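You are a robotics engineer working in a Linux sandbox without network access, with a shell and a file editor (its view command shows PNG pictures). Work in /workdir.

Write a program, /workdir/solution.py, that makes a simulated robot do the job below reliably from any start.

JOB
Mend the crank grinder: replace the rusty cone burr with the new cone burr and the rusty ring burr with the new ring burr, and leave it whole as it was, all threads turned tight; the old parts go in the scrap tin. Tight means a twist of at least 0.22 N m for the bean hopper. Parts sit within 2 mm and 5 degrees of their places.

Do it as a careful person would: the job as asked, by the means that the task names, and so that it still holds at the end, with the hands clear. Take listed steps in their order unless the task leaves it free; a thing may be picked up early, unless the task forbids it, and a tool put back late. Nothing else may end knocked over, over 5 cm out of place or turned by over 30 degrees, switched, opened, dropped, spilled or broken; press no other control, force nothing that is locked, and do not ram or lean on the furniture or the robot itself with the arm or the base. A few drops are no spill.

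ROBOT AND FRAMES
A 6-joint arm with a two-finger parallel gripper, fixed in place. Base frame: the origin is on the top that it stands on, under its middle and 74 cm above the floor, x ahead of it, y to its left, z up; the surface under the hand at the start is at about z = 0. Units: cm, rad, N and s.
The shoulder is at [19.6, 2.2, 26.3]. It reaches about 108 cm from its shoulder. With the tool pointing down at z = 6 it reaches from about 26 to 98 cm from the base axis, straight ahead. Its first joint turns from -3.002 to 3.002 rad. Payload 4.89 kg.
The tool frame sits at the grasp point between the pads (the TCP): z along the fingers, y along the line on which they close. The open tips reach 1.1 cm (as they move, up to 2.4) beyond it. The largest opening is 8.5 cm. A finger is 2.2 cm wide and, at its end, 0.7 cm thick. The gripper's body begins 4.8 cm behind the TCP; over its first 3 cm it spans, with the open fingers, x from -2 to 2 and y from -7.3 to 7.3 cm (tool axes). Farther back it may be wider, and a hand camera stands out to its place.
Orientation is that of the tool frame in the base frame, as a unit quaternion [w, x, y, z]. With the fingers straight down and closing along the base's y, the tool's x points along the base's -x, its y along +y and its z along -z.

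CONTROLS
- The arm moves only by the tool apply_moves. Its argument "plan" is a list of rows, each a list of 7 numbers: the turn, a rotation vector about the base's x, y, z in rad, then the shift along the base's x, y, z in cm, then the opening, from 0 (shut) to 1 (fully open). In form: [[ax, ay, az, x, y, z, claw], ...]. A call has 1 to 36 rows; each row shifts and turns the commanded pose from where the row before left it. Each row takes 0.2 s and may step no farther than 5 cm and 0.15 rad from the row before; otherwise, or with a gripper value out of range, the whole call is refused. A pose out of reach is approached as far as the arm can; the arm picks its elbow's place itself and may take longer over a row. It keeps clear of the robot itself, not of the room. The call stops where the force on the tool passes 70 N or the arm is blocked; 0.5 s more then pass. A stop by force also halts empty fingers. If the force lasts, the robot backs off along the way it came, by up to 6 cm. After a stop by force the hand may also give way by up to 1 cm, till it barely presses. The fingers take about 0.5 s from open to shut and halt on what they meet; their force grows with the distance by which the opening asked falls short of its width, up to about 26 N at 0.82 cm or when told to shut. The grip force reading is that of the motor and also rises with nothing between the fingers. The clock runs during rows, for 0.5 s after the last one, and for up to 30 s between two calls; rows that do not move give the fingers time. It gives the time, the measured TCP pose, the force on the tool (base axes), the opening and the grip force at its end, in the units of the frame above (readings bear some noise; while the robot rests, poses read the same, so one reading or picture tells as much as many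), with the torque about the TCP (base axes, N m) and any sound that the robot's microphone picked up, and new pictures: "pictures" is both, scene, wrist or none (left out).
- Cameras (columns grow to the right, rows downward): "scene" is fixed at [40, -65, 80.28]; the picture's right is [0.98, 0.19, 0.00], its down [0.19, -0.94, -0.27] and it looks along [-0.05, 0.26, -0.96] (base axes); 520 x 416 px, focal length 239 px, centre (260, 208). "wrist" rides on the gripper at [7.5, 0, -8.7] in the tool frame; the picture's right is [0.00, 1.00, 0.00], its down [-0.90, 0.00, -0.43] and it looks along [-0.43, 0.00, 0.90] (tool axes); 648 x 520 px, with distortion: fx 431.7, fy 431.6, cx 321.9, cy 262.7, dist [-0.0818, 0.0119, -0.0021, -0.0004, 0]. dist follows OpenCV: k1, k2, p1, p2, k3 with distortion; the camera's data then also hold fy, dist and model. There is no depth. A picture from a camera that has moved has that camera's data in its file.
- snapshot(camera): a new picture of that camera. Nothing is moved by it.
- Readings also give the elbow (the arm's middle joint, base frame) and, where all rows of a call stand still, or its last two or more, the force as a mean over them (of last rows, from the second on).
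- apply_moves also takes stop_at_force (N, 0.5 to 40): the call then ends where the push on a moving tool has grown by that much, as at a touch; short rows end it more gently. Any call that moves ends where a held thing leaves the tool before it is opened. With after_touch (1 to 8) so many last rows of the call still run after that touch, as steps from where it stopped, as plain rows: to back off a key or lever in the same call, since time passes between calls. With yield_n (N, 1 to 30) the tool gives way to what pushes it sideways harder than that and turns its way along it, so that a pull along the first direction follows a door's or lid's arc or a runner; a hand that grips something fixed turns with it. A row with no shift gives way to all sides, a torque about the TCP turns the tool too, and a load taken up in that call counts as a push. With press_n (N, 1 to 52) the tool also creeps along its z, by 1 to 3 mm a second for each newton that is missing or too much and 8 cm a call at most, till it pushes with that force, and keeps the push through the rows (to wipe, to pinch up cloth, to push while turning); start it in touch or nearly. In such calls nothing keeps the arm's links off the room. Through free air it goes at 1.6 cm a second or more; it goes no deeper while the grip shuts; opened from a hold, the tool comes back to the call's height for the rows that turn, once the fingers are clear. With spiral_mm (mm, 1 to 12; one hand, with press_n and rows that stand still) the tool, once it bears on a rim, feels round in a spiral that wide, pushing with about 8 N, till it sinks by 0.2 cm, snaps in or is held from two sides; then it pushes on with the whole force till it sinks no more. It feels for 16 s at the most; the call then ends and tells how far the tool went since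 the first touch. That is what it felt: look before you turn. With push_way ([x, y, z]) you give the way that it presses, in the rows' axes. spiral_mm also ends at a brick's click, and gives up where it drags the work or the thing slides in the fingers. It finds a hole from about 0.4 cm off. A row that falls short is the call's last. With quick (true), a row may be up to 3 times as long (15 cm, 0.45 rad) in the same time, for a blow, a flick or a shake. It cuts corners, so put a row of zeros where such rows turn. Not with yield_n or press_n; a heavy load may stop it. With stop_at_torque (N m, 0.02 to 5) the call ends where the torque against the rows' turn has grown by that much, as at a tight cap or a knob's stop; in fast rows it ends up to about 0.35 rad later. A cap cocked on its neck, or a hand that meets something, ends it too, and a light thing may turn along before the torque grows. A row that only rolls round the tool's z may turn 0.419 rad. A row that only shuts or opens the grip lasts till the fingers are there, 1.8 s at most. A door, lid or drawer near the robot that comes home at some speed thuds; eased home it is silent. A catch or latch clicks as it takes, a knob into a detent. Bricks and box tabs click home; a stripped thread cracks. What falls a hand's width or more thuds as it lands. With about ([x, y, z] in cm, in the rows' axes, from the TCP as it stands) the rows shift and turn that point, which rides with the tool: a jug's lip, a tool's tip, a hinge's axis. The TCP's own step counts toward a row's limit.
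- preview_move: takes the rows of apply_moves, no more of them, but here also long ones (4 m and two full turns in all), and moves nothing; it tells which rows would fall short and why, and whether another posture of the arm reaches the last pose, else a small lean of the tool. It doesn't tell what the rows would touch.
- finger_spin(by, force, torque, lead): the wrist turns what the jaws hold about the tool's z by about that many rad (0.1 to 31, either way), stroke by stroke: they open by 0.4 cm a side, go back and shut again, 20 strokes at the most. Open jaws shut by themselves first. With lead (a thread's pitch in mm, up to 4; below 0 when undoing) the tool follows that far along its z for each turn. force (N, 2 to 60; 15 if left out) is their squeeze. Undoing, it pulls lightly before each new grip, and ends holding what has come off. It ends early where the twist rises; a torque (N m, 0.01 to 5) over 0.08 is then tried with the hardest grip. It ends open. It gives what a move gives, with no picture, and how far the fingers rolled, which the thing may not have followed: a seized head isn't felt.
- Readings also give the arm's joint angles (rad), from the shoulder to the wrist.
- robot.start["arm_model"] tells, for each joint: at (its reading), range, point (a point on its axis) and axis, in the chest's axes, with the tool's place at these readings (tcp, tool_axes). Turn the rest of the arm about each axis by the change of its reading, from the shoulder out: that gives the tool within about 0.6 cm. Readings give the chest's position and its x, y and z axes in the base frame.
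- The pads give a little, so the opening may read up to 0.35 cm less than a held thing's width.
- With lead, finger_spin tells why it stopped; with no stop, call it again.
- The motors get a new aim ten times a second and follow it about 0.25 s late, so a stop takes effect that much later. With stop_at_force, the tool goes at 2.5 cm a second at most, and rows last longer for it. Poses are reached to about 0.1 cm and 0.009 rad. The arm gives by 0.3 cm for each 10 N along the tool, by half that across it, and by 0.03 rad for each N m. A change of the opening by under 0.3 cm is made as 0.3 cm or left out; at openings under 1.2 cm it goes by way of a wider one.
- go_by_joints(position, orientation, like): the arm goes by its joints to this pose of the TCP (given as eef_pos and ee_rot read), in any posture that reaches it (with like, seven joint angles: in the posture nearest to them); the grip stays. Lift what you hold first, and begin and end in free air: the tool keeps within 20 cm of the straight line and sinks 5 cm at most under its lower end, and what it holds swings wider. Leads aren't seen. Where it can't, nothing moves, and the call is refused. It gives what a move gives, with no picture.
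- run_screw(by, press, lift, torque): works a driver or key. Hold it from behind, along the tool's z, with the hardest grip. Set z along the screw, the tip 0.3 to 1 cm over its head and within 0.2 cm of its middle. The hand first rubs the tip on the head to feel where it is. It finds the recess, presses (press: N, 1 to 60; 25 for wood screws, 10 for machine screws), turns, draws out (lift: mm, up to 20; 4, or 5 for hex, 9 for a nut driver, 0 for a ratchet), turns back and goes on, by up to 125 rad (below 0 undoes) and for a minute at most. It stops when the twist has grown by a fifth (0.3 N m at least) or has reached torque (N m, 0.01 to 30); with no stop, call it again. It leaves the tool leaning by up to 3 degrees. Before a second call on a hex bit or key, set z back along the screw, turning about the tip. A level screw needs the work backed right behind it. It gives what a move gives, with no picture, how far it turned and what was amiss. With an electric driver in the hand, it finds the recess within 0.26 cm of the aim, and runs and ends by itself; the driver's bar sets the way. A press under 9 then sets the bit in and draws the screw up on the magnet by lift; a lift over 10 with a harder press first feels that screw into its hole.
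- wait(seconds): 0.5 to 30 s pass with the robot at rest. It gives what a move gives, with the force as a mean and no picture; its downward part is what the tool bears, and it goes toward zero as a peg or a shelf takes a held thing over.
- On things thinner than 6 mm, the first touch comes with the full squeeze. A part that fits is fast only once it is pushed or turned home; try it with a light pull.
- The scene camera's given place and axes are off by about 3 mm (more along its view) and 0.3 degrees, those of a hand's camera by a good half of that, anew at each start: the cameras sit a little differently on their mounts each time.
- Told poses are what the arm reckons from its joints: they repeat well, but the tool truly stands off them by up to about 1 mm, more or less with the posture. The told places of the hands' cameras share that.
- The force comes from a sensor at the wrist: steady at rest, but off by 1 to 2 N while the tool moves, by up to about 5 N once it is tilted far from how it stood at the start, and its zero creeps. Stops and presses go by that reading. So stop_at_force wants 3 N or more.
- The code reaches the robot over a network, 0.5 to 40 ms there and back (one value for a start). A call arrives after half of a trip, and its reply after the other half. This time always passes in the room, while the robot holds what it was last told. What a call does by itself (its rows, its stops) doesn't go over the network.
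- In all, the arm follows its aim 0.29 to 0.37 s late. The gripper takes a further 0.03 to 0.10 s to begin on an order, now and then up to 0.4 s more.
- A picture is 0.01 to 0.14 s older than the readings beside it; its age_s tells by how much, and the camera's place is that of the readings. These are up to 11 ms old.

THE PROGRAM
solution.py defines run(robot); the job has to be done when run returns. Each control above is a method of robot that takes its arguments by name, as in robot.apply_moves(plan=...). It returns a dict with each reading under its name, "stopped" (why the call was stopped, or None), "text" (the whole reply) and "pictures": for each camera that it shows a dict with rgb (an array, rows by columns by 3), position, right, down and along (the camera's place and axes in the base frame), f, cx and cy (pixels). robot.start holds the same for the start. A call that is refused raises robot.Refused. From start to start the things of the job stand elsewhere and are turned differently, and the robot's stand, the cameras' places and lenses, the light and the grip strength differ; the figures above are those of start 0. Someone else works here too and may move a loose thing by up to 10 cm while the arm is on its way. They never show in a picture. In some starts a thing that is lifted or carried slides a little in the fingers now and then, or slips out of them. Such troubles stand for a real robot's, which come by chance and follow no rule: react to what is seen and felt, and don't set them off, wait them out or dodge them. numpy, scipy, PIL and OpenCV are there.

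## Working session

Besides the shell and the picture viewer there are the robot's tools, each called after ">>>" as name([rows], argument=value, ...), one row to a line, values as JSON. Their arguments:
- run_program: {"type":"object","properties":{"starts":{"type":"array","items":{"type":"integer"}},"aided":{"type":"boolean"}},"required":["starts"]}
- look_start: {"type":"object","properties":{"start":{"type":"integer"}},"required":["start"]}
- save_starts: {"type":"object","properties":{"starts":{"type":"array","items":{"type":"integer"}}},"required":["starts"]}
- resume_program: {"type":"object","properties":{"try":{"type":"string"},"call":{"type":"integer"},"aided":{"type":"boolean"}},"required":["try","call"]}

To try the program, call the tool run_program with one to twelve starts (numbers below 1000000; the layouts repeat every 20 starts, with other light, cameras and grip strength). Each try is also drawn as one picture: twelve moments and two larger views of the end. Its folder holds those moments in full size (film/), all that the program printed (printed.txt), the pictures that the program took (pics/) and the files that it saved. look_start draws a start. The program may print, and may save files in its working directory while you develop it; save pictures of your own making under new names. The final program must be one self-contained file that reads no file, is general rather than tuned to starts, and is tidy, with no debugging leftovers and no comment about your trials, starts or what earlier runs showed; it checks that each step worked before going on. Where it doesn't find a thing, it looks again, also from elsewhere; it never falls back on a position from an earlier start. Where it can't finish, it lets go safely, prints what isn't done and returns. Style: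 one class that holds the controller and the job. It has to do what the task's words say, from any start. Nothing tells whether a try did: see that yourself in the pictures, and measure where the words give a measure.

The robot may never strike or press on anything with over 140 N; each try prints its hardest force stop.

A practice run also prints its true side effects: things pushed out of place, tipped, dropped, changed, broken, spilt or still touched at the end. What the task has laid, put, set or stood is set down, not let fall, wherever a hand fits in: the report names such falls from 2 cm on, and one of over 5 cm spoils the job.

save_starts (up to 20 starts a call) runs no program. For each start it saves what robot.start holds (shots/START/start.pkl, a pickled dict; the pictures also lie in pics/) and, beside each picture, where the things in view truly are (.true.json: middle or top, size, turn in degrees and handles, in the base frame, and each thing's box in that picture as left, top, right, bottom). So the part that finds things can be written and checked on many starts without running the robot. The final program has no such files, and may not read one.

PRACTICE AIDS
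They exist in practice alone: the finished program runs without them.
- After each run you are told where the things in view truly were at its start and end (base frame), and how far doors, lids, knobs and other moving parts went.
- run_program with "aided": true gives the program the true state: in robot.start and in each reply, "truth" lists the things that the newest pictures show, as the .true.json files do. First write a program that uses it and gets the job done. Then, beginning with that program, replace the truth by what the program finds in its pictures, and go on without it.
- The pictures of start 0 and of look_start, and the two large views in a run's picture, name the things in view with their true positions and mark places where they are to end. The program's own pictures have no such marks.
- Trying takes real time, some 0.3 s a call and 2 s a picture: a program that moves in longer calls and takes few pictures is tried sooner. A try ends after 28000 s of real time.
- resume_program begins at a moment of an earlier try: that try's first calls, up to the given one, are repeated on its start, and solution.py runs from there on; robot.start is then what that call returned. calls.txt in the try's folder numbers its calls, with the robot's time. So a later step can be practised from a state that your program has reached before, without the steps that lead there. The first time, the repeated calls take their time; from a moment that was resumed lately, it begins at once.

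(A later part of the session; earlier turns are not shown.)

```bash
cd /workdir && ls && wc -l src/*.py && cat build.sh && cat src/a_geometry.py src/b_arm.py
```

```text
__pycache__
build.sh
dev
montage.py
pics
py
runs
shots
solution.py
src
src_033
src_039
src_041
start0
view
  360 src/a_geometry.py
  161 src/b_arm.py
  202 src/c_vision.py
  246 src/d_finding.py
  319 src/e_job.py
 1288 total
#!/bin/bash
# ./build.sh final | dev [extra.py]
cd /workdir
cat src/a_*.py > /tmp/final.py; echo >> /tmp/final.py; cat src/[b-y]_*.py >> /tmp/final.py
if [ "$1" = final ]; then cp /tmp/final.py solution.py; else cat /tmp/final.py dev/logwrap.py dev/devtail.py $2 > solution.py; fi
python3 -m py_compile solution.py && wc -l /tmp/final.py
"""Replaces the rusty cone burr and ring burr of a crank grinder with the new ones.

Things are found by matching the edges of simple shapes against the camera pictures.
Lengths are in cm, angles in rad, forces in N.
"""
import heapq
from functools import lru_cache
from types import SimpleNamespace

import cv2
import numpy as np
from scipy.spatial.transform import Rotation

UP = np.array([0.0, 0.0, 1.0])
DOWN = np.diag([-1.0, 1.0, -1.0])


def box(x, y, z, fillet=0.0, drawn=True, solid=True):
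    """A box between the given limits: if drawn, its edges show; if solid, it hides and obstructs."""
    low, high = np.array([x, y, z], float).T
    return SimpleNamespace(is_box=True, middle=(low + high) / 2, half=(high - low) / 2,
                           fillet=fillet, drawn=drawn, solid=solid)


def lathe(outer, bore, rims):
    """A solid of revolution about z: its outer and inner profile and its sharp rims, as (z, radius)."""
    outer = np.array(outer, float)
    low, high, radius = outer[0, 0], outer[-1, 0], outer[:, 1].max()
    return SimpleNamespace(is_box=False, middle=UP * (low + high) / 2,
                           half=np.array([radius, radius, (high - low) / 2]),
                           outer=outer, bore=np.array(bore, float), rims=rims, drawn=True, solid=True)


# The grinder's frame lies on the table under the burr axis: x toward the crank, y toward the back.
BOARD_TOP, PLATE_TOP, SEAT, NECK_TOP = 1.1, 3.0, 13.6, 14.9
TABLE = box((-200, 200), (-200, 200), (-20, 0), drawn=False)
BOARD = box((-24, 24), (-15.5, 17.5), (0, BOARD_TOP), 0.05)
LABEL = box((-22, -12), (-8.5, 10.5), (1.14, 1.15))
LEAFLET = [box((10, 56), (19 + 3 * k, 39 - 3 * k), (0, 9 * k + 9), drawn=False) for k in range(3)]
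NECK = lathe([(SEAT, 2.57), (NECK_TOP, 2.57)], [(SEAT, 2.27), (NECK_TOP, 2.27)],
             [(NECK_TOP, 2.57), (NECK_TOP, 2.27)])
PLATE = box((-5.95, 5.95), (-6.47, 9.47), (BOARD_TOP, PLATE_TOP), 0.7)
HEAD = box((-4.17, 4.17), (-4.17, 8.64), (9.0, 13.52), 0.6)
GRINDER = [PLATE, HEAD, NECK, box((-3, 3), (3.5, 8.5), (PLATE_TOP, 9.0), drawn=False),
           box((4, 6.5), (4.7, 6.9), (5.5, 12), drawn=False), box((6, 9.6), (4.6, 7.0), (5.4, 7.9), drawn=False)]
TIN_RIM = box((-5.31, 5.31), (-7.31, 7.31), (1.84, 2.3), 0.14, solid=False)
TIN_FLOOR = box((-5.2, 5.2), (-7.2, 7.2), (0, 0.4), drawn=False)
TIN_WALLS = [box(x, y, (0, 2.2), drawn=False)
             for x, y in (((-5.5, -5.2), (-7.5, 7.5)), ((5.2, 5.5), (-7.5, 7.5)),
                          ((-5.5, 5.5), (-7.5, -7.2)), ((-5.5, 5.5), (7.2, 7.5)))]

# A part's frame lies in the middle of its underside.
HOPPER = lathe([(0, 2.97), (8, 2.96)], [(0, 2.6), (2.8, 2.6), (2.81, 1.68), (3.2, 1.68), (3.21, 2.66), (8, 2.66)],
               [(0, 2.97), (0, 2.6), (2.7, 2.94), (3.2, 1.68), (8, 2.96), (8, 2.66)])
RING = lathe([(0, 2.15), (3, 2.15)], [(0, 1.49), (3, 1.79)], [(0, 2.15), (0, 1.49), (3, 2.15), (3, 1.79)])
CONE = lathe([(0, 1.4), (1.8, 0.8), (3.3, 0.8), (3.4, 0.7)], [(0, -1), (3.4, -1)], [(0, 1.4), (3.3, 0.8), (3.4, 0.7)])

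# How each kind is handled: the height of the grip on it when taken from above, from the side and from
# below, how far the finger tips reach past that height, its tilt when it lies, and where its underside
# first meets the grinder and finally sits.
HOPPER_KIND = dict(shapes=[HOPPER], grip_heights=(5.0, 5.0, 3.0), bite=1.2, lying=np.pi / 2, meets=15.0, sits=13.8)
RING_KIND = dict(shapes=[RING], grip_heights=(2.35, 2.5, 0.8), bite=0.8, lying=np.pi / 2, meets=NECK_TOP, sits=SEAT,
                 key_period=np.pi, key_play=0.035, key_torque=0.2)
CONE_KIND = dict(shapes=[CONE], grip_heights=(2.6, 3.1, 0.5), bite=0.7, lying=1.75, meets=15.4, sits=SEAT,
                 key_period=np.pi / 3, key_play=0.16, key_torque=0.1)
THREAD_PITCH_MM, MOST_SPIN = 3, 31
TIGHTENING_TORQUE = 0.32

# The hand and the arm.
FULL_OPENING = 8.5
CAMERA_PLACE = np.array([7.5, 0, -8.7])
CAMERA_SIGHT = np.array([-0.339, 0, 0.941])
MOUNT_SPREAD = (0.2, 0.2, 0.3, 0.004, 0.004, 0.004)
PIVOT = np.array([6.0, 0, 0])
SHOULDER_OFFSET, WRIST_LENGTH, LINK_RADIUS = 13.4, 24.2, 6.0
FREE_RADIUS, MIDDLE_RADIUS = 45.0, 62.0
MOST_ROLL, EASY_LEAN, MOST_LEAN = 2.7, np.radians(52), np.radians(72)
TRAVEL_HEIGHT, HOVER_HEIGHT, CLEAR_HEIGHT = 15.0, 19.5, 26.0
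NEAR, FAR, OVERVIEW = 24.0, 36.0, 52.0

# Shares of an outline that the pictures must bear out.
FAINT, FAIR, GOOD = 0.28, 0.4, 0.55
RUST_REDNESS = 0.37
ATTEMPTS = 20

# Raised where a step went wrong and is to be tried again.
Setback = InterruptedError


def unit(v):
    return v / np.maximum(np.linalg.norm(v, axis=-1, keepdims=True), 1e-9)


def wrap(angle):
    return (angle + np.pi) % (2 * np.pi) - np.pi


def rot(vector):
    return Rotation.from_rotvec(vector).as_matrix()


def rotvec(matrix):
    return Rotation.from_matrix(matrix).as_rotvec()


def swing(a, b):
    """The smallest turn, as a rotation vector, that takes direction a to direction b."""
    normal = np.cross(a, b)
    return unit(normal) * np.arctan2(np.linalg.norm(normal), np.dot(a, b))


def grid(*axes):
    return np.stack(np.meshgrid(*axes, indexing="ij"), -1).reshape(-1, len(axes))


def pose(place, axes):
    return SimpleNamespace(place=np.array(place, float), axes=axes)


def thing(name, shapes, place=(0, 0, 0), axes=np.eye(3), known=False, **more):
    return SimpleNamespace(name=name, shapes=shapes, place=np.array(place, float), axes=axes, known=known, **more)


def copy_of(body):
    return thing(body.name, body.shapes, body.place, body.axes)


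def best_of(rated):
    """The best of the pairs (rating, candidate)."""
    return max(rated, key=lambda pair: pair[0])


def compose(a, b):
    return pose(to_world(a, b.place), a.axes @ b.axes)


def inverse(a):
    return pose(-a.place @ a.axes, a.axes.T)


def raised(a, height):
    return pose(a.place + UP * height, a.axes)


def backed(tool, length):
    return pose(tool.place - length * tool.axes[:, 2], tool.axes)


def put(body, at):
    body.place, body.axes = at.place.copy(), at.axes


def is_near(a, b, length, angle):
    return np.linalg.norm(a.place - b.place) < length and np.linalg.norm(rotvec(a.axes.T @ b.axes)) < angle


def middle_of(body):
    return to_world(body, body.shapes[0].middle)


def solids(body):
    return [shape for shape in body.shapes if shape.solid]


def tilt_of(body):
    return np.arccos(np.clip(body.axes[2, 2], -1, 1))


def lean_of(tool):
    return np.pi - tilt_of(tool)


def to_local(body, points):
    return (points - body.place) @ body.axes


def to_world(body, points):
    return body.place + np.asarray(points, float) @ body.axes.T


def box_edges(shape, eye):
    """Points and tangents along the edges that bound a box as seen from eye."""
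    offset, core = eye - shape.middle, shape.half - shape.fillet
    for k, i, j in ((0, 1, 2), (1, 2, 0), (2, 0, 1)):
        if core[k] < 1.5:
            continue
        tangent = np.eye(3)[k]
        steps = np.linspace(-1, 1, int(min(4 + 2 * core[k], 20))) * (core[k] - 1.0)
        for si, sj in ((-1, -1), (-1, 1), (1, -1), (1, 1)):
            if (si * offset[i] > shape.half[i]) != (sj * offset[j] > shape.half[j]):
                side = si * np.eye(3)[i] + sj * np.eye(3)[j]
                normal = unit(np.cross(tangent, offset - side * core))
                start = shape.middle + side * core + shape.fillet * normal * np.sign(normal @ side)
                yield start + steps[:, None] * tangent, np.tile(tangent, (len(steps), 1))


def lathe_edges(shape, eye):
    """Points and tangents along the rims and the flanks of a solid of revolution."""
    for z, radius in shape.rims:
        a = np.linspace(0, 2 * np.pi, int(16 + 10 * radius), endpoint=False)
        yield (np.stack([radius * np.cos(a), radius * np.sin(a), z + 0 * a], 1),
               np.stack([-np.sin(a), np.cos(a), 0 * a], 1))
    for (z0, r0), (z1, r1) in zip(shape.outer, shape.outer[1:]):
        if z1 - z0 < 1.4:
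            continue
        slope = (r1 - r0) / (z1 - z0)
        grazing = (r0 + slope * (eye[2] - z0)) / max(np.hypot(eye[0], eye[1]), 1e-6)
        if abs(grazing) < 0.9:
            count = int(2 + 2 * (z1 - z0) * np.hypot(eye[0], eye[1]) / np.linalg.norm(eye - shape.middle))
            steps = np.linspace(0.15, 0.85, count) * (z1 - z0)
            for a in np.arctan2(eye[1], eye[0]) + np.arccos(grazing) * np.array([-1, 1]):
                outward = np.array([np.cos(a), np.sin(a), 0.0])
                tangent = slope * outward + UP
                yield r0 * outward + z0 * UP + steps[:, None] * tangent, np.tile(unit(tangent), (count, 1))


def hides(shape, points, eye):
    """Which of the points the shape hides from eye."""
    rays = unit(eye - points)
    if shape.is_box:
        half = np.maximum(shape.half - 0.3 * shape.fillet - 0.04, 0)
        ends = (shape.middle + np.array([-half, half])[:, None] - points) / np.where(rays == 0, 1e-9, rays)
        return np.maximum(ends.min(0).max(1), 0.1) < ends.max(0).min(1)
    size, nearest = np.linalg.norm(shape.half), ((shape.middle - points) * rays).sum(1, keepdims=True)
    close = np.linalg.norm(points + nearest * rays - shape.middle, axis=1) < size
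    steps = nearest[close] + np.linspace(-size, size, 48)
    spots = points[close, None] + steps[..., None] * rays[close, None]
    radius, z = np.hypot(spots[..., 0], spots[..., 1]), spots[..., 2]
    within = (steps > 0.03) & (abs(z - shape.middle[2]) < shape.half[2] - 0.03)
    under_skin = within & (radius < np.interp(z, *shape.outer.T) - 0.03)
    past_bore = within & (radius > np.interp(z, *shape.bore.T) + 0.03)
    close[close] = under_skin.any(1) & past_bore.any(1)
    return close


def hidden(bodies, points, eye):
    covered = np.zeros(len(points), bool)
    for body in bodies:
        for shape in solids(body):
            covered |= hides(shape, to_local(body, points), to_local(body, eye))
    return covered


def outline(body, eye, others=()):
    """The points and tangents of the body's edges that can be seen from eye; points in line count once."""
    pieces = [piece for shape in body.shapes if shape.drawn
              for piece in (box_edges if shape.is_box else lathe_edges)(shape, to_local(body, eye))]
    points, tangents = (np.concatenate(column) for column in zip(*pieces))
    points = to_world(body, points)
    seen = np.flatnonzero(~hidden([body, *others], points, eye))
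    cells = np.round(unit(points[seen] - eye) * np.linalg.norm(body.place - eye) / 0.25) @ [1, 1e4, 1e8]
    seen = np.sort(seen[np.unique(cells, return_index=True)[1]])
    return points[seen], tangents[seen] @ body.axes.T


def distance(body, points):
    """How far the points lie outside the body; hollow parts count as filled."""
    local, gaps = to_local(body, points), []
    for shape in solids(body):
        beyond = abs(local - shape.middle) - shape.half
        if not shape.is_box:
            radius = np.interp(local[..., 2], *shape.outer.T)
            beyond = np.stack([np.hypot(local[..., 0], local[..., 1]) - radius, beyond[..., 2]], -1)
        gaps.append(np.linalg.norm(np.maximum(beyond, 0), axis=-1) + np.minimum(beyond.max(-1), 0))
    return np.min(gaps, 0)


def finger_tip(opening):
    return 2.4 - 1.3 * (max(opening - 1.2, 0) / 7.3) ** 2


def finger_boxes(opening):
    """The pads and links of both fingers, in the tool frame."""
    tip, inner = finger_tip(opening), opening / 2
    limits = [(1.1, inner, inner + 0.75, tip - 3.75, tip),
              (0.9, inner + 0.7, inner + 1.3, tip - 3.75, tip - 0.8),
              (1.4, inner + 0.3, inner + 3.1, tip - 6, tip - 3.6),
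              (2.0, inner, max(inner + 3.1, 6.3), -8, tip - 5.4)]
    return [box((-x, x), sorted((side * y0, side * y1)), (z0, z1))
            for x, y0, y1, z0, z1 in limits for side in (-1, 1)]


def corners(shape):
    return shape.middle + shape.half * grid((-1, 1), (-1, 1), (-1, 1))


def lowest_point(part, axes):
    """From a part's origin to the point on which it would rest if it were turned like axes."""
    axis = axes[:, 2]
    downhill = unit(axis * axis[2] - UP) * (abs(axis[2]) < 0.999)
    rim = part.shapes[0].outer @ np.stack([axis, downhill])
    return rim[rim[:, 2] < rim[:, 2].min() + 0.03].mean(0)


def leanings(tilts):
    """Frames whose z leans by each of the tilts, all the way round."""
    return [rot(UP * a) @ rot([0, tilt, 0]) for tilt in tilts
            for a in np.linspace(0, 2 * np.pi, max(round(24 * np.sin(tilt)), 1), endpoint=False)]


def skin(shape, spacing):
    """Points all over a shape."""
    if shape.is_box:
        return shape.middle + grid(*(np.linspace(-half, half, 2 + int(2 * half / spacing)) for half in shape.half))
    z, a = grid(np.linspace(*shape.outer[[0, -1], 0], 2 + int(2 * shape.half[2] / spacing)),
                np.arange(16) * np.pi / 8).T
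    radius = np.interp(z, *shape.outer.T)
    return np.stack([radius * np.cos(a), radius * np.sin(a), z], 1)


@lru_cache(maxsize=None)
def hand_points(opening):
    """Points all over the fingers, the gripper's body and the camera, in the tool frame."""
    body = [box((-2, 2), (-4, 4), (-8, -4.8)), box((-5.6, -3.4), (-1.7, 1.7), (-11.8, -7.3)),
            box((3.8, 10.1), (-1.4, 1.4), (-12, -8.2)), lathe([(-20, 4), (-8, 3.8)], [], [])]
    return np.vstack([skin(shape, 1.2) for shape in finger_boxes(opening)] + [skin(shape, 1.8) for shape in body])


def wrist_frame(place, along):
    """For a tool at place that points along: its axes with the last joint at zero, and the elbow's axis."""
    wrist = place - WRIST_LENGTH * along - PIVOT
    bearing = np.arctan2(wrist[1], wrist[0]) - np.arcsin(min(SHOULDER_OFFSET / np.hypot(wrist[0], wrist[1]), 1))
    sideways = np.array([-np.sin(bearing), np.cos(bearing), 0])
    x = unit(np.cross(sideways, along))
    return np.stack([x, np.cross(along, x), along], 1), sideways


def roll_of(tool):
    """The angle of the last joint."""
    return rotvec(wrist_frame(tool.place, tool.axes[:, 2])[0].T @ tool.axes)[2]


def link_points(tool):
    """Points along the middle of the wrist's links and the lower forearm."""
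    axes, sideways = wrist_frame(tool.place, tool.axes[:, 2])
    wrist = tool.place - WRIST_LENGTH * tool.axes[:, 2]
    knee = wrist + 10 * axes[:, 0]
    forearm = knee - 12.7 * sideways
    joints = [wrist, knee, forearm, forearm + 15 * unit(PIVOT + 65 * UP - forearm)]
    return np.vstack([np.linspace(a, b, 4) for a, b in zip(joints, joints[1:])])


def path(start, goal, step, turn):
    """Poses from start to goal that go round the arm's base and keep the wrist's roll within its range."""
    def state(tool):
        x, y, z = tool.place
        return np.array([np.hypot(x, y), np.arctan2(y, x), z, roll_of(tool), *swing(-UP, tool.axes[:, 2])])

    def poses(count):
        for radius, bearing, z, roll, *lean in np.linspace(state(start), state(goal), count + 1):
            place = np.array([radius * np.cos(bearing), radius * np.sin(bearing), z])
            yield pose(place, wrist_frame(place, rot(lean) @ -UP)[0] @ rot(UP * roll))

    rough = rows_along(list(poses(8)))
    most = max(np.linalg.norm(rough[:, 3:], axis=1).max() / step, np.linalg.norm(rough[:, :3], axis=1).max() / turn)
    return list(poses(int(8 * most) + 1))


def rows_along(poses):
    return np.array([[*rotvec(b.axes @ a.axes.T), *(b.place - a.place)] for a, b in zip(poses, poses[1:])])

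class GrinderMender:
    """Sees the grinder and its parts, moves the arm and does the repair."""

    def __init__(self, robot):
        self.robot = robot
        self.mount = np.zeros(6)
        self.chance = np.random.default_rng(0)
        self.setbacks = 0
        self.claw = 1.0
        self.held = self.grip = self.tool = self.opening = None
        self.read(robot.start)
        self.aim = self.tool
        self.table = thing("table", [TABLE], known=True)
        self.board = thing("board", [BOARD, LABEL])
        self.leaflet = thing("leaflet", LEAFLET)
        self.grinder = thing("grinder", GRINDER)
        self.tin = thing("scrap tin", [TIN_RIM, TIN_FLOOR, *TIN_WALLS])
        self.parts = [thing(name, rusty="rusty" in name, settled=False, views=[], **kind) for name, kind in (
            ("bean hopper", HOPPER_KIND), ("rusty ring burr", RING_KIND), ("rusty cone burr", CONE_KIND),
            ("new cone burr", CONE_KIND), ("new ring burr", RING_KIND))]
        self.hopper, self.old_ring, self.old_cone, self.new_cone, self.new_ring = self.parts

    def standing(self, *without):
        """The things known to stand on the board or the table."""
        left_out = [body.name for body in (*without, self.held) if body]
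        return [body for body in (self.grinder, self.tin, self.leaflet, *self.parts)
                if body.known and body.name not in left_out]

    # Moving

    def read(self, reply):
        w, x, y, z = reply["ee_rot"]
        self.tool = pose(reply["eef_pos"], Rotation.from_quat([x, y, z, w]).as_matrix())
        self.opening = reply["width"]
        if self.held:
            put(self.held, compose(self.tool, self.grip))

    def grips(self, part):
        """Whether the fingers stand as far apart as the part is wide or long."""
        heights, radii = part.shapes[0].outer.T
        return 2 * min(*radii, heights[-1] / 2) - 0.4 < self.opening < 2 * radii.max() + 0.9

    def send(self, rows, **options):
        """Runs the rows and gives the reply; anything but a clean run or a touch asked for is a setback."""
        reply = self.robot.apply_moves(plan=[[*map(float, row), self.claw] for row in rows], **options)
        self.read(reply)
        aim, stopped = self.aim, reply["stopped"] or ""
        for row in rows:
            aim = pose(aim.place + row[3:], rot(row[:3]) @ aim.axes)
        lag, twist = self.tool.place - aim.place, rotvec(self.tool.axes @ aim.axes.T)
        led = stopped or "press_n" in options
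        followed = not led and np.linalg.norm(lag) < 0.5 and np.linalg.norm(twist) < 0.05
        self.aim = pose(aim.place + 0.4 * lag, rot(0.4 * twist) @ aim.axes) if followed else self.tool
        if self.held and "left the tool" in stopped:
            self.read(self.robot.wait(seconds=1))
        if self.held and not self.grips(self.held):
            self.held.known, self.held = False, None
            raise Setback("it slipped out of the fingers")
        if any(sign in stopped for sign in ("left the tool", "limit", "blocked")):
            raise Setback(stopped)
        if not led and np.linalg.norm(lag) > 1.5:
            raise Setback("the arm fell short")
        return reply

    def follow(self, poses, **options):
        """Moves through the poses; tells whether a touch ended the move."""
        rows = rows_along(poses)
        return any(self.send(rows[k:k + 36], **options)["stopped"] for k in range(0, len(rows), 36))

    def move(self, goal, step=3.5, **options):
        return self.follow(path(self.aim, goal, step, 0.14), **options)

    def set_opening(self, opening):
        claw = float(np.clip(opening / FULL_OPENING, 0, 1))
        if claw != self.claw:
            self.claw = claw
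            self.send(np.zeros((1, 6)))

    def spin(self, angle, **options):
        """Turns the hopper along its thread, by a positive angle to tighten; tells why that stopped, if it did."""
        way, left, stopped = int(np.sign(angle)), abs(angle), None
        while not stopped and left > 1:
            reply = self.robot.finger_spin(by=way * left, force=30, lead=way * THREAD_PITCH_MM, **options)
            left -= max(abs(reply.get("fingers rolled", 0)), 5)
            stopped = reply["stopped"]
            self.read(reply)
        self.aim = self.tool
        self.claw = 0.0 if "still held" in (stopped or "") else min(self.opening / FULL_OPENING, 1.0)
        return stopped or ""

    # Planning

    def gaps(self, tools, opening, bodies, load=False):
        """How far hand, wrist and, with load, the held part stay from each of the bodies at all these poses."""
        points = hand_points(round(opening, 1))
        if load and self.held:
            points = np.vstack([points, to_world(self.grip, skin(self.held.shapes[0], 1.2))])
        points = np.vstack([to_world(tool, points) for tool in tools])
        links = np.vstack([link_points(tool) for tool in tools])
        return np.array([min(distance(body, points).min(), distance(body, links).min() - LINK_RADIUS)
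                         for body in bodies])

    def obstacles(self, *without):
        return [self.table, *[self.board] * self.board.known, *self.standing(*without)]

    def route(self, goal):
        """The corners of a way up, across and down to goal."""
        far = np.linalg.norm((goal.place - self.aim.place)[:2]) > 4
        height = max(self.aim.place[2], goal.place[2], TRAVEL_HEIGHT * far)
        while True:
            ends = [raised(end, height - end.place[2]) for end in (self.aim, goal)]
            if height > 45 or self.gaps(path(*ends, 2, 0.3), self.opening, self.obstacles(), True).min() > 2:
                return [*ends, goal]
            height += 1.5

    def travel(self, goal):
        """Goes to goal by its route, and feels its way on the last stretch down."""
        for corner in self.route(goal):
            sinking = corner.place[2] < min(self.aim.place[2] - 1, CLEAR_HEIGHT)
            options = dict(stop_at_force=12) if sinking else {}
            if not is_near(self.aim, corner, 0.1, 0.01) and self.move(corner, **options):
                raise Setback("the hand met something on its way")

    def reaches(self, goal, standoff):
        turns = [self.aim, *self.route(backed(goal, standoff)), goal]
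        poses = [self.aim] + [p for a, b in zip(turns, turns[1:]) for p in path(a, b, 12, 0.6)[1:]]
        reply = self.robot.preview_move(plan=[[*map(float, row), self.claw] for row in rows_along(poses)[:36]])
        return "row" not in str(reply.get("would fall short"))

    def choose(self, options, standoff=0.0, least=0.08, target=None):
        """The best of the options (cost, tool pose, openings) that the arm reaches with the hand clear.

        The hand comes in along its fingers from standoff, at the first of the openings, round target.
        """
        bodies, roll_now = self.obstacles(target), roll_of(self.aim)
        queue = []
        for k, (cost, tool, _) in enumerate(options):
            if lean_of(tool) < MOST_LEAN and abs(roll := roll_of(tool)) < MOST_ROLL:
                strain = 0.1 * abs(roll - roll_now) + 0.1 * roll ** 2 + 40 * max(lean_of(tool) - EASY_LEAN, 0)
                variety = self.chance.random() * min(self.setbacks, 3) * 0.5
                queue.append((cost + strain + variety, k, False))
        heapq.heapify(queue)
        previews = 0
        while queue and previews < 60:
            cost, k, clear = heapq.heappop(queue)
            _, tool, openings = options[k]
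            if clear:
                previews += 1
                if self.reaches(tool, standoff):
                    return tool, openings[0]
                continue
            if self.gaps([tool], openings[0], bodies).min() <= least:
                continue
            way = [backed(tool, length) for length in np.linspace(0, standoff, 3)]
            way += [raised(way[-1], height) for height in (4, 8)]
            gaps = np.minimum(self.gaps(way, openings[0], bodies), self.gaps([tool], openings[-1], bodies))
            if gaps.min() > least and (not target or self.gaps(way[:2], openings[0], [target])[0] > 0.1):
                heapq.heappush(queue, (cost + 0.7 * (np.maximum(least + 1.5 - gaps, 0) ** 2).sum(), k, True))
        raise Setback("the hand finds no clear way")
```

```bash
cd /workdir && cat src/c_vision.py src/d_finding.py
```

```text
    # Seeing

    def make_view(self, picture, covers=None):
        """Undistorts a picture and finds its edges; for the hand camera, covers are sets of points to mask."""
        lens = np.array([[picture["f"], 0, picture["cx"]],
                         [0, picture.get("fy", picture["f"]), picture["cy"]], [0, 0, 1]])
        rgb = np.float32(picture["rgb"])
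        size = rgb.shape[1::-1]
        maps = cv2.initUndistortRectifyMap(lens, picture.get("dist"), None, lens, size, cv2.CV_32FC1)
        rgb = np.maximum(cv2.remap(rgb, *maps, cv2.INTER_CUBIC, borderMode=cv2.BORDER_REPLICATE), 0)
        view = SimpleNamespace(lens=lens, size=np.array(size), rgb=rgb, on_hand=covers is not None,
                               position=np.array(picture["position"], float), free=np.ones(size[::-1], np.uint8),
                               axes=np.stack([picture[key] for key in ("right", "down", "along")], 1))
        for points in covers or ():
            cv2.fillConvexPoly(view.free, cv2.convexHull(np.int32(self.project(view, points))), 0)
        view.free = cv2.erode(view.free, np.ones((7, 7), np.uint8), borderType=cv2.BORDER_CONSTANT, borderValue=0)
        smooth = cv2.GaussianBlur(np.sqrt(rgb + 16), (0, 0), 1.0)
        dx, dy = (cv2.Scharr(smooth, cv2.CV_32F, *order) for order in ((1, 0), (0, 1)))
        energy = (dx * dx + dy * dy).sum(2)
        noise = np.percentile(energy[view.free > 0], 35) + 0.05
        doubled = np.dstack([(dx * dx - dy * dy).sum(2), 2 * (dx * dy).sum(2)]) * view.free[..., None]
        view.edges = np.float32(doubled / noise)
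        view.field = np.float32(doubled / (energy + 4 * noise)[..., None]).view(np.complex64)[..., 0]
        return view

    def camera(self, view):
        """The camera's place and the matrix that takes offsets from it to homogeneous pixels."""
        mount = self.mount if view.on_hand else np.zeros(6)
        return view.position + view.axes @ mount[:3], view.lens @ (view.axes @ rot(mount[3:])).T

    def project(self, view, points):
        eye, matrix = self.camera(view)
        spots = (points - eye) @ matrix.T
        return spots[..., :2] / np.maximum(spots[..., 2:], 0.5)

    def pixel(self, view, image, points):
        """The image's values where the points are seen; the border stands for all that lies outside."""
        column, row = np.moveaxis(np.int32(np.clip(self.project(view, points) + 0.5, 0, view.size - 1)), -1, 0)
        return image[row, column]

    def trace(self, view, body, others=()):
        """The body's edge points in view, their pixels and the normals there, as complex numbers."""
        points, tangents = outline(body, self.camera(view)[0], [b for b in others if b.name != body.name])
        pixels = self.project(view, points)
        along = unit(self.project(view, points + 0.01 * tangents) - pixels)
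        return points, pixels, along[:, 1] - 1j * along[:, 0]

    def rating(self, views, body, others=()):
        """How well the views' edges follow the body's outline (-1 to 1), and how many points tell."""
        votes = []
        for view in views:
            points, _, normals = self.trace(view, body, others)
            free = self.pixel(view, view.free, points) > 0
            votes.extend((self.pixel(view, view.field, points) / normals ** 2).real[free])
        return sum(votes) / (len(votes) + 10), len(votes)

    def colour(self, views, body, low, high):
        """The logarithm of the body's red and green between two heights on it, where nothing big hides it."""
        points = skin(body.shapes[0], 0.5) * [0.9, 0.9, 1]
        points = to_world(body, points[(low <= points[:, 2]) & (points[:, 2] <= high)])
        screens = [] if self.on_axis(body, 1.0) else self.standing(body)
        colours = np.vstack([self.pixel(view, view.rgb, points)[
            (self.pixel(view, view.free, points) > 0) & ~hidden(screens, points, self.camera(view)[0])]
            for view in views])
        return np.median(np.log(colours[:, :2] + 4), 0) if len(colours) else np.full(2, np.nan)

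    def looks_like(self, part, trial, views):
        """Whether the colours are the part's: rusty or not, or amber above a dark collar for the hopper."""
        if part is self.hopper:
            red, green = np.transpose([self.colour(views, trial, *heights) for heights in ((0, 2.7), (5.3, 8))])
            return red[1] > red[0] - 0.12 and (red - green).max() > -0.1
        red, green = self.colour(views, trial, 0, 4)
        return red - green > RUST_REDNESS if part.rusty else red - green < RUST_REDNESS

    def match(self, view, body, others, reach):
        """Seeks an edge within reach pixels across each outline point.

        Gives the points, how their pixels move across the edge as they move, the edges' offsets and weights.
        """
        points, pixels, normals = self.trace(view, body, others)
        keep = self.pixel(view, view.free, points) > 0
        points, pixels, normals = points[keep], pixels[keep], normals[keep]
        if not len(points):
            return points, points, np.zeros(0), np.zeros(0)
        across = np.stack([normals.real, normals.imag], 1)
        steps = np.arange(-np.ceil(reach) - 1, np.ceil(reach) + 1.5)
        spots = np.float32(pixels[:, None] + steps[:, None] * across[:, None])
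        edges = cv2.remap(view.edges, spots, None, cv2.INTER_CUBIC).view(np.complex64)[..., 0]
        aligned = (edges / normals[:, None] ** 2).real
        strength = np.sqrt(np.maximum(aligned, 0))
        before, here, after = strength[:, :-2], strength[:, 1:-1], strength[:, 2:]
        peak = (here > before) & (here >= after) & (here > 1.8) & (aligned > 0.7 * abs(edges))[:, 1:-1]
        offset = steps[1:-1] + 0.5 * (after - before) / np.maximum(2 * here - before - after, 1e-6)
        weight = peak * here ** 2 / (here ** 2 + 16)
        best = np.arange(len(points)), (weight * np.exp(-(steps[1:-1] / reach) ** 2)).argmax(1)
        eye, matrix = self.camera(view)
        slope = across @ matrix[:2] - (across * pixels).sum(1)[:, None] * matrix[2]
        return points, slope / ((points - eye) @ matrix[2])[:, None], offset[best] * peak[best], weight[best]

    def fit(self, views, bodies, others=(), reach=4.0, calibrate=False):
        """Moves the bodies till their outlines lie on the views' edges.

        bodies are pairs of a body and the spread of its present place and turn along its own axes.
        With calibrate the hand camera's place on its mount is fitted as well.
        """
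        count = 6 * len(bodies) + 6
        spread = np.concatenate([s for _, s in bodies] + [MOUNT_SPREAD if calibrate else [1e-6] * 6])
        moved = np.append(np.zeros(count - 6), self.mount * calibrate)
        for span in (*np.geomspace(reach, 1.5, 6), 1.5, 1.5):
            normal, pull = np.diag(spread ** -2.0), -moved * spread ** -2.0
            for view in views:
                eye = self.camera(view)[0]
                for k, (body, _) in enumerate(bodies):
                    points, slope, offset, weight = self.match(view, body, others, span)
                    rows = np.zeros((len(points), count))
                    rows[:, 6 * k:6 * k + 6] = np.hstack([slope @ body.axes,
                                                          np.cross(points - body.place, slope) @ body.axes])
                    rows[:, -6:] = -np.hstack([slope @ view.axes, np.cross(points - eye, slope) @ view.axes])
                    weighted = rows.T * weight / (1 + (2.5 * offset / span) ** 2)
                    normal += weighted @ rows
                    pull += weighted @ offset
            step = np.linalg.solve(normal, pull)
            moved += step
            for (body, _), change in zip(bodies, step.reshape(-1, 6)):
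                body.place, body.axes = to_world(body, change[:3]), body.axes @ rot(change[3:])
            if calibrate:
                self.mount = moved[-6:].copy()

    def scan(self, views, body, spots, postures, others=()):
        """Tries the body on each spot in each posture, a pair of axes and the offset from origin to spot.

        Gives the best placings, best first.
        """
        tiles = np.unique(spots // [6, 6, 8], axis=0, return_inverse=True)[1].ravel()
        lift = UP * body.shapes[0].middle[2]
        sights = [(self.pixel(view, view.free, spots + lift) > 0) & ~hidden(others, spots + lift, self.camera(view)[0])
                  for view in views]
        found = []
        for tile in range(tiles.max() + 1):
            here = spots[tiles == tile]
            seen = [(view, sight[tiles == tile]) for view, sight in zip(views, sights) if sight[tiles == tile].any()]
            for axes, offset in postures if seen else ():
                trial = thing(body.name, body.shapes, here.mean(0) - offset, axes)
                votes = sum(sight * self.votes(view, trial, here - here.mean(0)) for view, sight in seen)
                scores = votes / (sum(sight for _, sight in seen) + 0.5)
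                trial.place = here[scores.argmax()] - offset
                found.append((scores.max(), trial))
        return [trial for _, trial in sorted(found, key=lambda pair: -pair[0])]

    def votes(self, view, body, shifts):
        """The support for the body's outline after each of the shifts."""
        points, _, normals = self.trace(view, body)
        every = 1 + len(points) // 70
        eye, matrix = self.camera(view)
        u, v, w = (np.float32(shifts @ row)[:, None] + np.float32((points[::every] - eye) @ row) for row in matrix)
        maps = (np.clip(coordinate / np.maximum(w, 1), -9, 9999) for coordinate in (u, v))
        field = cv2.remap(view.field[..., None].view(np.float32), *maps, cv2.INTER_LINEAR)
        return (field.view(np.complex64)[..., 0] @ np.complex64(normals[::every] ** -2)).real / (u.shape[1] + 2)

    def colour_guesses(self, view, places):
        """Those places, with their turns, at which the view shows most like grinder, board, label and table."""
        red, green, blue = np.moveaxis(cv2.GaussianBlur(view.rgb, (0, 0), 1.0) + 8, 2, 0)
        looks = np.dstack([3 * np.log((green + blue) / (2 * red)), np.log(green)])
        board = grid(np.linspace(-22.8, 22.8, 13), np.linspace(-14.3, 16.3, 9), [BOARD_TOP])
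        board = board[(abs(board[:, 0]) > 21) | (abs(board[:, 1] - 1) > 14)]
        patches = [(board, (0, 0)), (board * [1.13, 1.18, 0], (-1.1, 0.2)),
                   (grid((-20, -17, -14), np.linspace(-6, 8, 5), [BOARD_TOP]), (0, 0.65)),
                   (grid((-2.5, 0, 2.5), (4.5, 6, 7.5), [SEAT]), (2.2, -0.6)),
                   (grid((-4.5, 4.5), (-5, 0, 4, 8), [PLATE_TOP]), (2.2, -0.6))]
        points = np.vstack([patch for patch, _ in patches])
        pattern = np.vstack([np.tile(look, (len(patch), 1)) for patch, look in patches])
        pattern -= pattern.mean(0)
        found = []
        for yaw in np.arange(0, 2 * np.pi, 0.1):
            spots = places[:, None] + points @ rot(UP * yaw).T
            free = self.pixel(view, view.free, spots)[..., None] > 0
            seen = free * self.pixel(view, looks, spots)
            seen = free * (seen - seen.sum(1, keepdims=True) / (free.sum(1, keepdims=True) + 1e-6))
            scores = (seen * pattern).sum((1, 2)) / np.sqrt((seen ** 2).sum((1, 2)) + 5)
            found += [(scores[k], pose(places[k], rot(UP * yaw))) for k in np.argsort(-scores)[:3]]
        guesses = []
        for _, guess in sorted(found, key=lambda pair: -pair[0]):
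            if all(np.linalg.norm(guess.place - other.place) > 6 or abs(rotvec(guess.axes.T @ other.axes)[2]) > 0.3
                   for other in guesses):
                guesses.append(guess)
        return guesses[:5]

    def seek_board(self, view, middle, reach):
        """The pose at which the board's and the label's edges fit the view best, and its rating."""
        steps = np.arange(-reach, reach, 1 + reach / 60)
        places = [middle[0], middle[1], 0] + grid(steps, steps, [0])
        places = places[abs(np.linalg.norm(places, axis=1) - MIDDLE_RADIUS) < 33]
        best = (0, None)
        for guess in self.colour_guesses(view, places) if len(places) else ():
            for frame in (guess, compose(guess, pose(2 * BOARD.middle * [1, 1, 0], rot(UP * np.pi)))):
                board = thing("board", self.board.shapes, frame.place, frame.axes)
                span = 2.5 * view.lens[0, 0] / np.linalg.norm(view.position - board.place)
                for pixels in (span, span / 2):
                    self.fit([view], [(board, (2, 2, 1e-3, 1e-4, 1e-4, 0.1))], reach=max(pixels, 2))
                best = best_of([best, (self.rating([view], board)[0], board)])
        return best

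    # Finding

    def look(self):
        """A view from the hand camera at rest; the pose of a held part is measured from it on the way."""
        picture = self.send(np.zeros((1, 6)), pictures="wrist")["pictures"]["wrist"]
        covers = [to_world(self.tool, corners(shape)) for shape in finger_boxes(self.opening)]
        if self.held:
            self.measure_grip(self.make_view(picture, covers))
            covers.append(to_world(self.held, skin(self.held.shapes[0], 1.2)))
        return self.make_view(picture, covers)

    def measure_grip(self, view):
        """Notes where the held part sits between the fingers, in which it may have slid or tipped."""
        part = self.held
        trials = [copy_of(part)]
        spread = (0.15, 0.04, 0.15, 0.004, 0.05, 1e-4)
        self.fit([view], [(trials[0], spread)], reach=3)
        if self.rating([view], trials[0])[0] < GOOD:
            pivot = UP * part.grip_heights[0]
            slides = grid(np.arange(-1, 1.01, 0.08), [0], np.arange(-0.8, 2 * part.bite + 1.2, 0.08))
            for angles in ([0], np.arange(-0.7, 0.71, 0.05)):
                tipped = [part.axes @ rot([0, angle, 0]) for angle in angles]
                trials += self.scan([view], part, to_world(part, pivot) + slides @ self.tool.axes.T,
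                                    [(axes, axes @ pivot) for axes in tipped])[:5]
            for trial in trials[1:]:
                self.fit([view], [(trial, spread)], reach=3)
        rated = []
        for trial in trials:
            slide = np.linalg.norm(middle_of(trial) - middle_of(part))
            tip = np.linalg.norm(trial.axes[:, 2] - part.axes[:, 2])
            rated.append((self.rating([view], trial)[0] - min(0.2 * slide, 0.08) - min(tip, 0.1), trial))
        rating, found = best_of(rated)
        if rating > FAIR - 0.06:
            put(part, found)
            self.grip = compose(inverse(self.tool), part)

    def look_at(self, point, length, count):
        """Views of a point from about that far, from count different sides."""
        if not self.held:
            self.set_opening(FULL_OPENING)
        screens = [body for body in self.standing() if distance(body, point) > 0.3]
        around = point + grid((-1.5, 1.5), (-1.5, 1.5), [0])
        views, taken = [], []
        for _ in range(count):
            options = []
            for yaw, farther in grid(np.arange(16) * np.pi / 8, (0, 4, 8, 14)):
                axes = rot(UP * yaw) @ DOWN
                eye = point - axes @ CAMERA_SIGHT * (length + farther)
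                apart = min([np.linalg.norm(rotvec(axes.T @ other)) for other in taken] + [2.0])
                cost = 0.15 * farther + 6 * hidden(screens, around, eye).mean() - 2 * apart
                options.append((cost, pose(eye - axes @ CAMERA_PLACE, axes), [self.opening]))
            goal, _ = self.choose(options, least=8 if self.held else 2.2)
            self.travel(goal)
            taken.append(goal.axes)
            views.append(self.look())
        return views

    def ground(self, middle, reach, step, tops):
        """Spots round middle, each on the table or the last of the tops (body, box) that lies there."""
        steps = np.arange(-reach, reach, step)
        spots = [middle[0], middle[1], 0] + grid(steps, steps, [0])
        for body, top in tops:
            local = to_local(body, spots)
            over = (abs(local - top.middle) < top.half)[:, :2].all(1)
            local[:, 2] = top.middle[2] + top.half[2]
            spots[over, 2] = to_world(body, local[over])[:, 2]
        return spots

    def track(self, views):
        """Checks grinder and tin against the views and follows them; tells whether both were where believed."""
        stayed = True
        for body, spread, enough in ((self.grinder, (0.3, 0.3, 1e-3, 1e-4, 1e-4, 0.04), 65),
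                                     (self.tin, (0.3, 0.3, 0.1, 0.02, 0.02, 0.04), 30)):
            others = self.standing(body)
            rating, count = self.rating(views, body, others)
            if body.known and (count < enough or rating > (GOOD if count > 80 else FAINT)):
                continue
            trials = [copy_of(body)]
            self.fit(views, [(trials[0], spread)], others, reach=6)
            if self.rating(views, trials[0], others)[0] < GOOD:
                others = [other for other in others if not self.on_axis(other, 1.0)]
                spots = self.ground(body.place, 13, 0.3, [(self.board, BOARD)] * (body is self.tin))
                turned = [(rot(UP * angle) @ body.axes, 0 * UP) for angle in np.arange(-0.7, 0.71, 0.05)]
                trials += self.scan(views[-2:], body, spots, turned, others)[:4]
                for trial in trials[1:]:
                    self.fit(views, [(trial, spread)], others, reach=4)
            rating, best = best_of([(self.rating(views, trial, others)[0], trial) for trial in trials]
                                   + [(rating + 0.1, body)] * body.known)
            if body.known and (rating < FAIR or not is_near(best, body, 2.0, 0.25)):
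                body.known = False
                raise Setback(f"the {body.name} is not where it was")
            if rating > FAIR and not (body.known and is_near(best, body, 0.4, 0.06)):
                stayed, body.known = False, True
                self.shift(body, best)
        return stayed

    def shift(self, body, found):
        """Takes on the body's new pose, and moves along what sits in it."""
        for part in self.parts:
            if part.known and part is not self.held and (
                    self.in_tin(part.place) if body is self.tin else self.on_axis(part, 1.0)):
                put(part, compose(found, compose(inverse(body), part)))
        put(body, found)

    def centre_grinder(self, views):
        """Measures the grinder's place more exactly from close views of its neck."""
        grinder, others, steps = self.grinder, self.standing(self.grinder), np.arange(-0.9, 0.9, 0.06)
        turned = [(rot(UP * angle) @ grinder.axes, 0 * UP) for angle in np.arange(-0.12, 0.13, 0.02)]
        trials = [copy_of(grinder), *self.scan(views, grinder, grinder.place + grid(steps, steps, [0]), turned)[:5]]
        for trial in trials:
            self.fit(views, [(trial, (0.3, 0.3, 1e-3, 1e-4, 1e-4, 0.04))], others, reach=3)
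        put(grinder, best_of([(GOOD, grinder)] + [(self.rating(views, t, others)[0], t) for t in trials])[1])

    def on_axis(self, body, within):
        x, y, z = to_local(self.grinder, body.place)
        return np.hypot(x, y) < within and z > SEAT - 1

    def find_fixtures(self):
        for body in (self.grinder, self.tin):
            for length in (FAR, OVERVIEW):
                if not body.known:
                    self.track(self.look_at(middle_of(body), length, 2))
            if not body.known:
                raise Setback(f"the {body.name} is not to be seen")

    def refine(self, part, trial, views):
        """Fits a trial pose of the part to the views; gives its rating, or 0 if its colours are wrong."""
        others = self.standing(part)
        self.fit(views, [(trial, (0.3, 0.3, 0.3, 0.15, 0.15, 1e-4))], others, reach=3)
        if tilt_of(trial) < 0.045:
            put(trial, pose(middle_of(trial) - part.shapes[0].middle, np.eye(3)))
            self.fit(views, [(trial, (0.1, 0.1, 0.1, 1e-4, 1e-4, 1e-4))], others, reach=2)
        return self.rating(views, trial, others)[0] * self.looks_like(part, trial, views)

    def search(self, part, views, middle, reach, tilts, step=0.2):
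        """Seeks the part round middle, resting on anything at any of the tilts; gives the best rating and pose."""
        tops = [(self.board, BOARD), (self.grinder, PLATE)] + [(self.tin, TIN_FLOOR)] * self.tin.known
        head = to_world(self.grinder, np.vstack([
            grid(np.arange(-4.2, 4.2, step), np.arange(-4.2, 8.7, step), [SEAT]),
            grid(np.arange(-2.8, 2.8, step), np.arange(-2.8, 2.8, step), np.arange(SEAT + 0.3, 15.6, 0.3))]))
        spots = np.vstack([self.ground(middle, reach, step, tops), head[(abs(head - middle)[:, :2] < reach).all(1)]])
        postures = [(axes, lowest_point(part, axes)) for axes in leanings(tilts)]
        trials = self.scan(views, part, spots, postures, self.standing(part))[:12]
        return best_of([(self.refine(part, trial, views), trial) for trial in trials] + [(0, part)])

    def inspect(self, part):
        """Measures the part from close by where it is believed to be; tells whether it is there."""
        part.views = self.look_at(middle_of(part), NEAR, 2)
        self.track(part.views)
        found = copy_of(part)
        rating = self.refine(part, found, part.views)
        for tilts in ([0], np.linspace(0, np.pi, 19)):
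            if rating < GOOD:
                reach = 0.8 + np.linalg.norm(part.shapes[0].half)
                rating, found = best_of([(rating, found),
                                         self.search(part, part.views, middle_of(part), reach, tilts, 0.15)])
        flipped = copy_of(found)
        put(flipped, compose(found, pose(2 * part.shapes[0].middle, DOWN)))
        rated = [(rating, found), (self.refine(part, flipped, part.views) - 0.05, flipped)]
        if self.on_axis(found, 0.8):
            self.centre_grinder(part.views)
            for height in (0, 0.5, 1.0, 1.5):
                seated = thing(part.name, part.shapes, self.grinder.place + UP * (part.sits + height))
                rated.append((self.refine(part, seated, part.views), seated))
        rating, found = best_of(rated)
        part.known = rating > FAIR + 0.06
        if part.known:
            put(part, found)
            if self.on_axis(part, 0.15) and tilt_of(part) < 0.02:
                self.grinder.place[:2] = (self.grinder.place[:2] + part.place[:2]) / 2
        return part.known

    def locate(self, part):
        """Finds the part: where it was last, else round there, else farther and farther away."""
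        if part.known and self.inspect(part):
            return
        last = middle_of(part) * [1, 1, 0] + 3 * UP
        areas = to_world(self.board, grid(np.arange(-36, 37, 18), np.arange(-36, 19, 18), [3]))
        for middle in [last, *sorted(areas, key=lambda area: np.linalg.norm(area - last))]:
            if abs(np.linalg.norm(middle) - MIDDLE_RADIUS) > 33 or distance(self.leaflet, middle) < 0:
                continue
            views = self.look_at(middle, FAR, 3)
            self.track(views)
            searches = [[0], [part.lying, np.pi], np.linspace(0.22, 2.7, 12)]
            for tilts in searches[:3 if np.linalg.norm(middle - last) < 20 else 2]:
                rating, trial = self.search(part, views, middle, 13, tilts)
                if rating > (FAINT if len(tilts) > 2 else FAIR):
                    put(part, trial)
                    if self.inspect(part):
                        return
        raise RuntimeError(f"the {part.name} is nowhere to be seen")

    def overviews(self):
        """Views in which to seek the board: from the fixed camera, and from the hand as it goes round."""
        yield self.make_view(self.robot.start["pictures"]["scene"])
        bearing = np.arctan2(self.tool.place[1], self.tool.place[0])
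        yield self.look()
        for angle in sorted(np.arange(-1.8, 1.9, 0.6), key=lambda angle: abs(angle - bearing)):
            yield from self.look_at(rot(UP * angle) @ [58, 0, 5], OVERVIEW, 1)
            yield self.make_view(self.robot.snapshot(camera="scene")["pictures"]["scene"])

    def find_board(self):
        """Finds the board and gives the hand camera's view of it."""
        for overview in self.overviews():
            rating, guess = self.seek_board(overview, (0, 0), 95)
            if rating > FAINT:
                views = self.look_at(guess.place + 5 * UP, OVERVIEW, 1)
                rating, board = self.seek_board(views[0], guess.place, 10)
                if rating > FAIR:
                    put(self.board, board)
                    put(self.leaflet, board)
                    self.board.known = self.leaflet.known = True
                    return views
        raise RuntimeError("the grinder is nowhere to be seen")

    def survey(self):
        """Finds everything, and how the hand camera sits on its mount by rolling it over the hopper."""
        views = self.find_board()
        put(self.grinder, self.board)
        put(self.tin, compose(self.board, pose((17.5, -3, BOARD_TOP), np.eye(3))))
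        above = self.board.place + 30 * UP
        for roll in (-2.3, -0.8, 0.8, 2.3):
            self.travel(pose(above, wrist_frame(above, -UP)[0] @ rot(UP * roll)))
            views.append(self.look())
        flat = (0.5, 0.5, 0.02, 1e-4, 1e-4, 0.02)
        self.fit(views, [(self.board, flat)], [self.grinder], reach=8, calibrate=True)
        put(self.grinder, self.board)
        self.track(views)
        self.find_fixtures()
        for part in (self.hopper, self.old_ring, self.old_cone):
            put(part, raised(self.grinder, part.sits))
            part.known = True
        self.fit(views, [(self.hopper, (0.2, 0.2, 0.03, 1e-4, 1e-4, 1e-4))], reach=5)
        if self.rating(views, self.hopper)[0] > FAINT:
            self.fit(views, [(self.board, flat), (self.hopper, (0.2, 0.2, 0.03, 1e-4, 1e-4, 1e-4))],
                     [self.grinder, self.hopper], reach=4, calibrate=True)
        label = to_world(self.board, LABEL.middle)
        views = views[1:] + self.look_at(label, FAR + 4, 2)
        for part in (self.new_cone, self.new_ring):
            rating, trial = self.search(part, views, self.board.place, 34, [0])
            part.known = rating > FAIR
            put(part, trial if part.known else pose(label, np.eye(3)))
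            if not part.known:
                self.locate(part)
        return True
```

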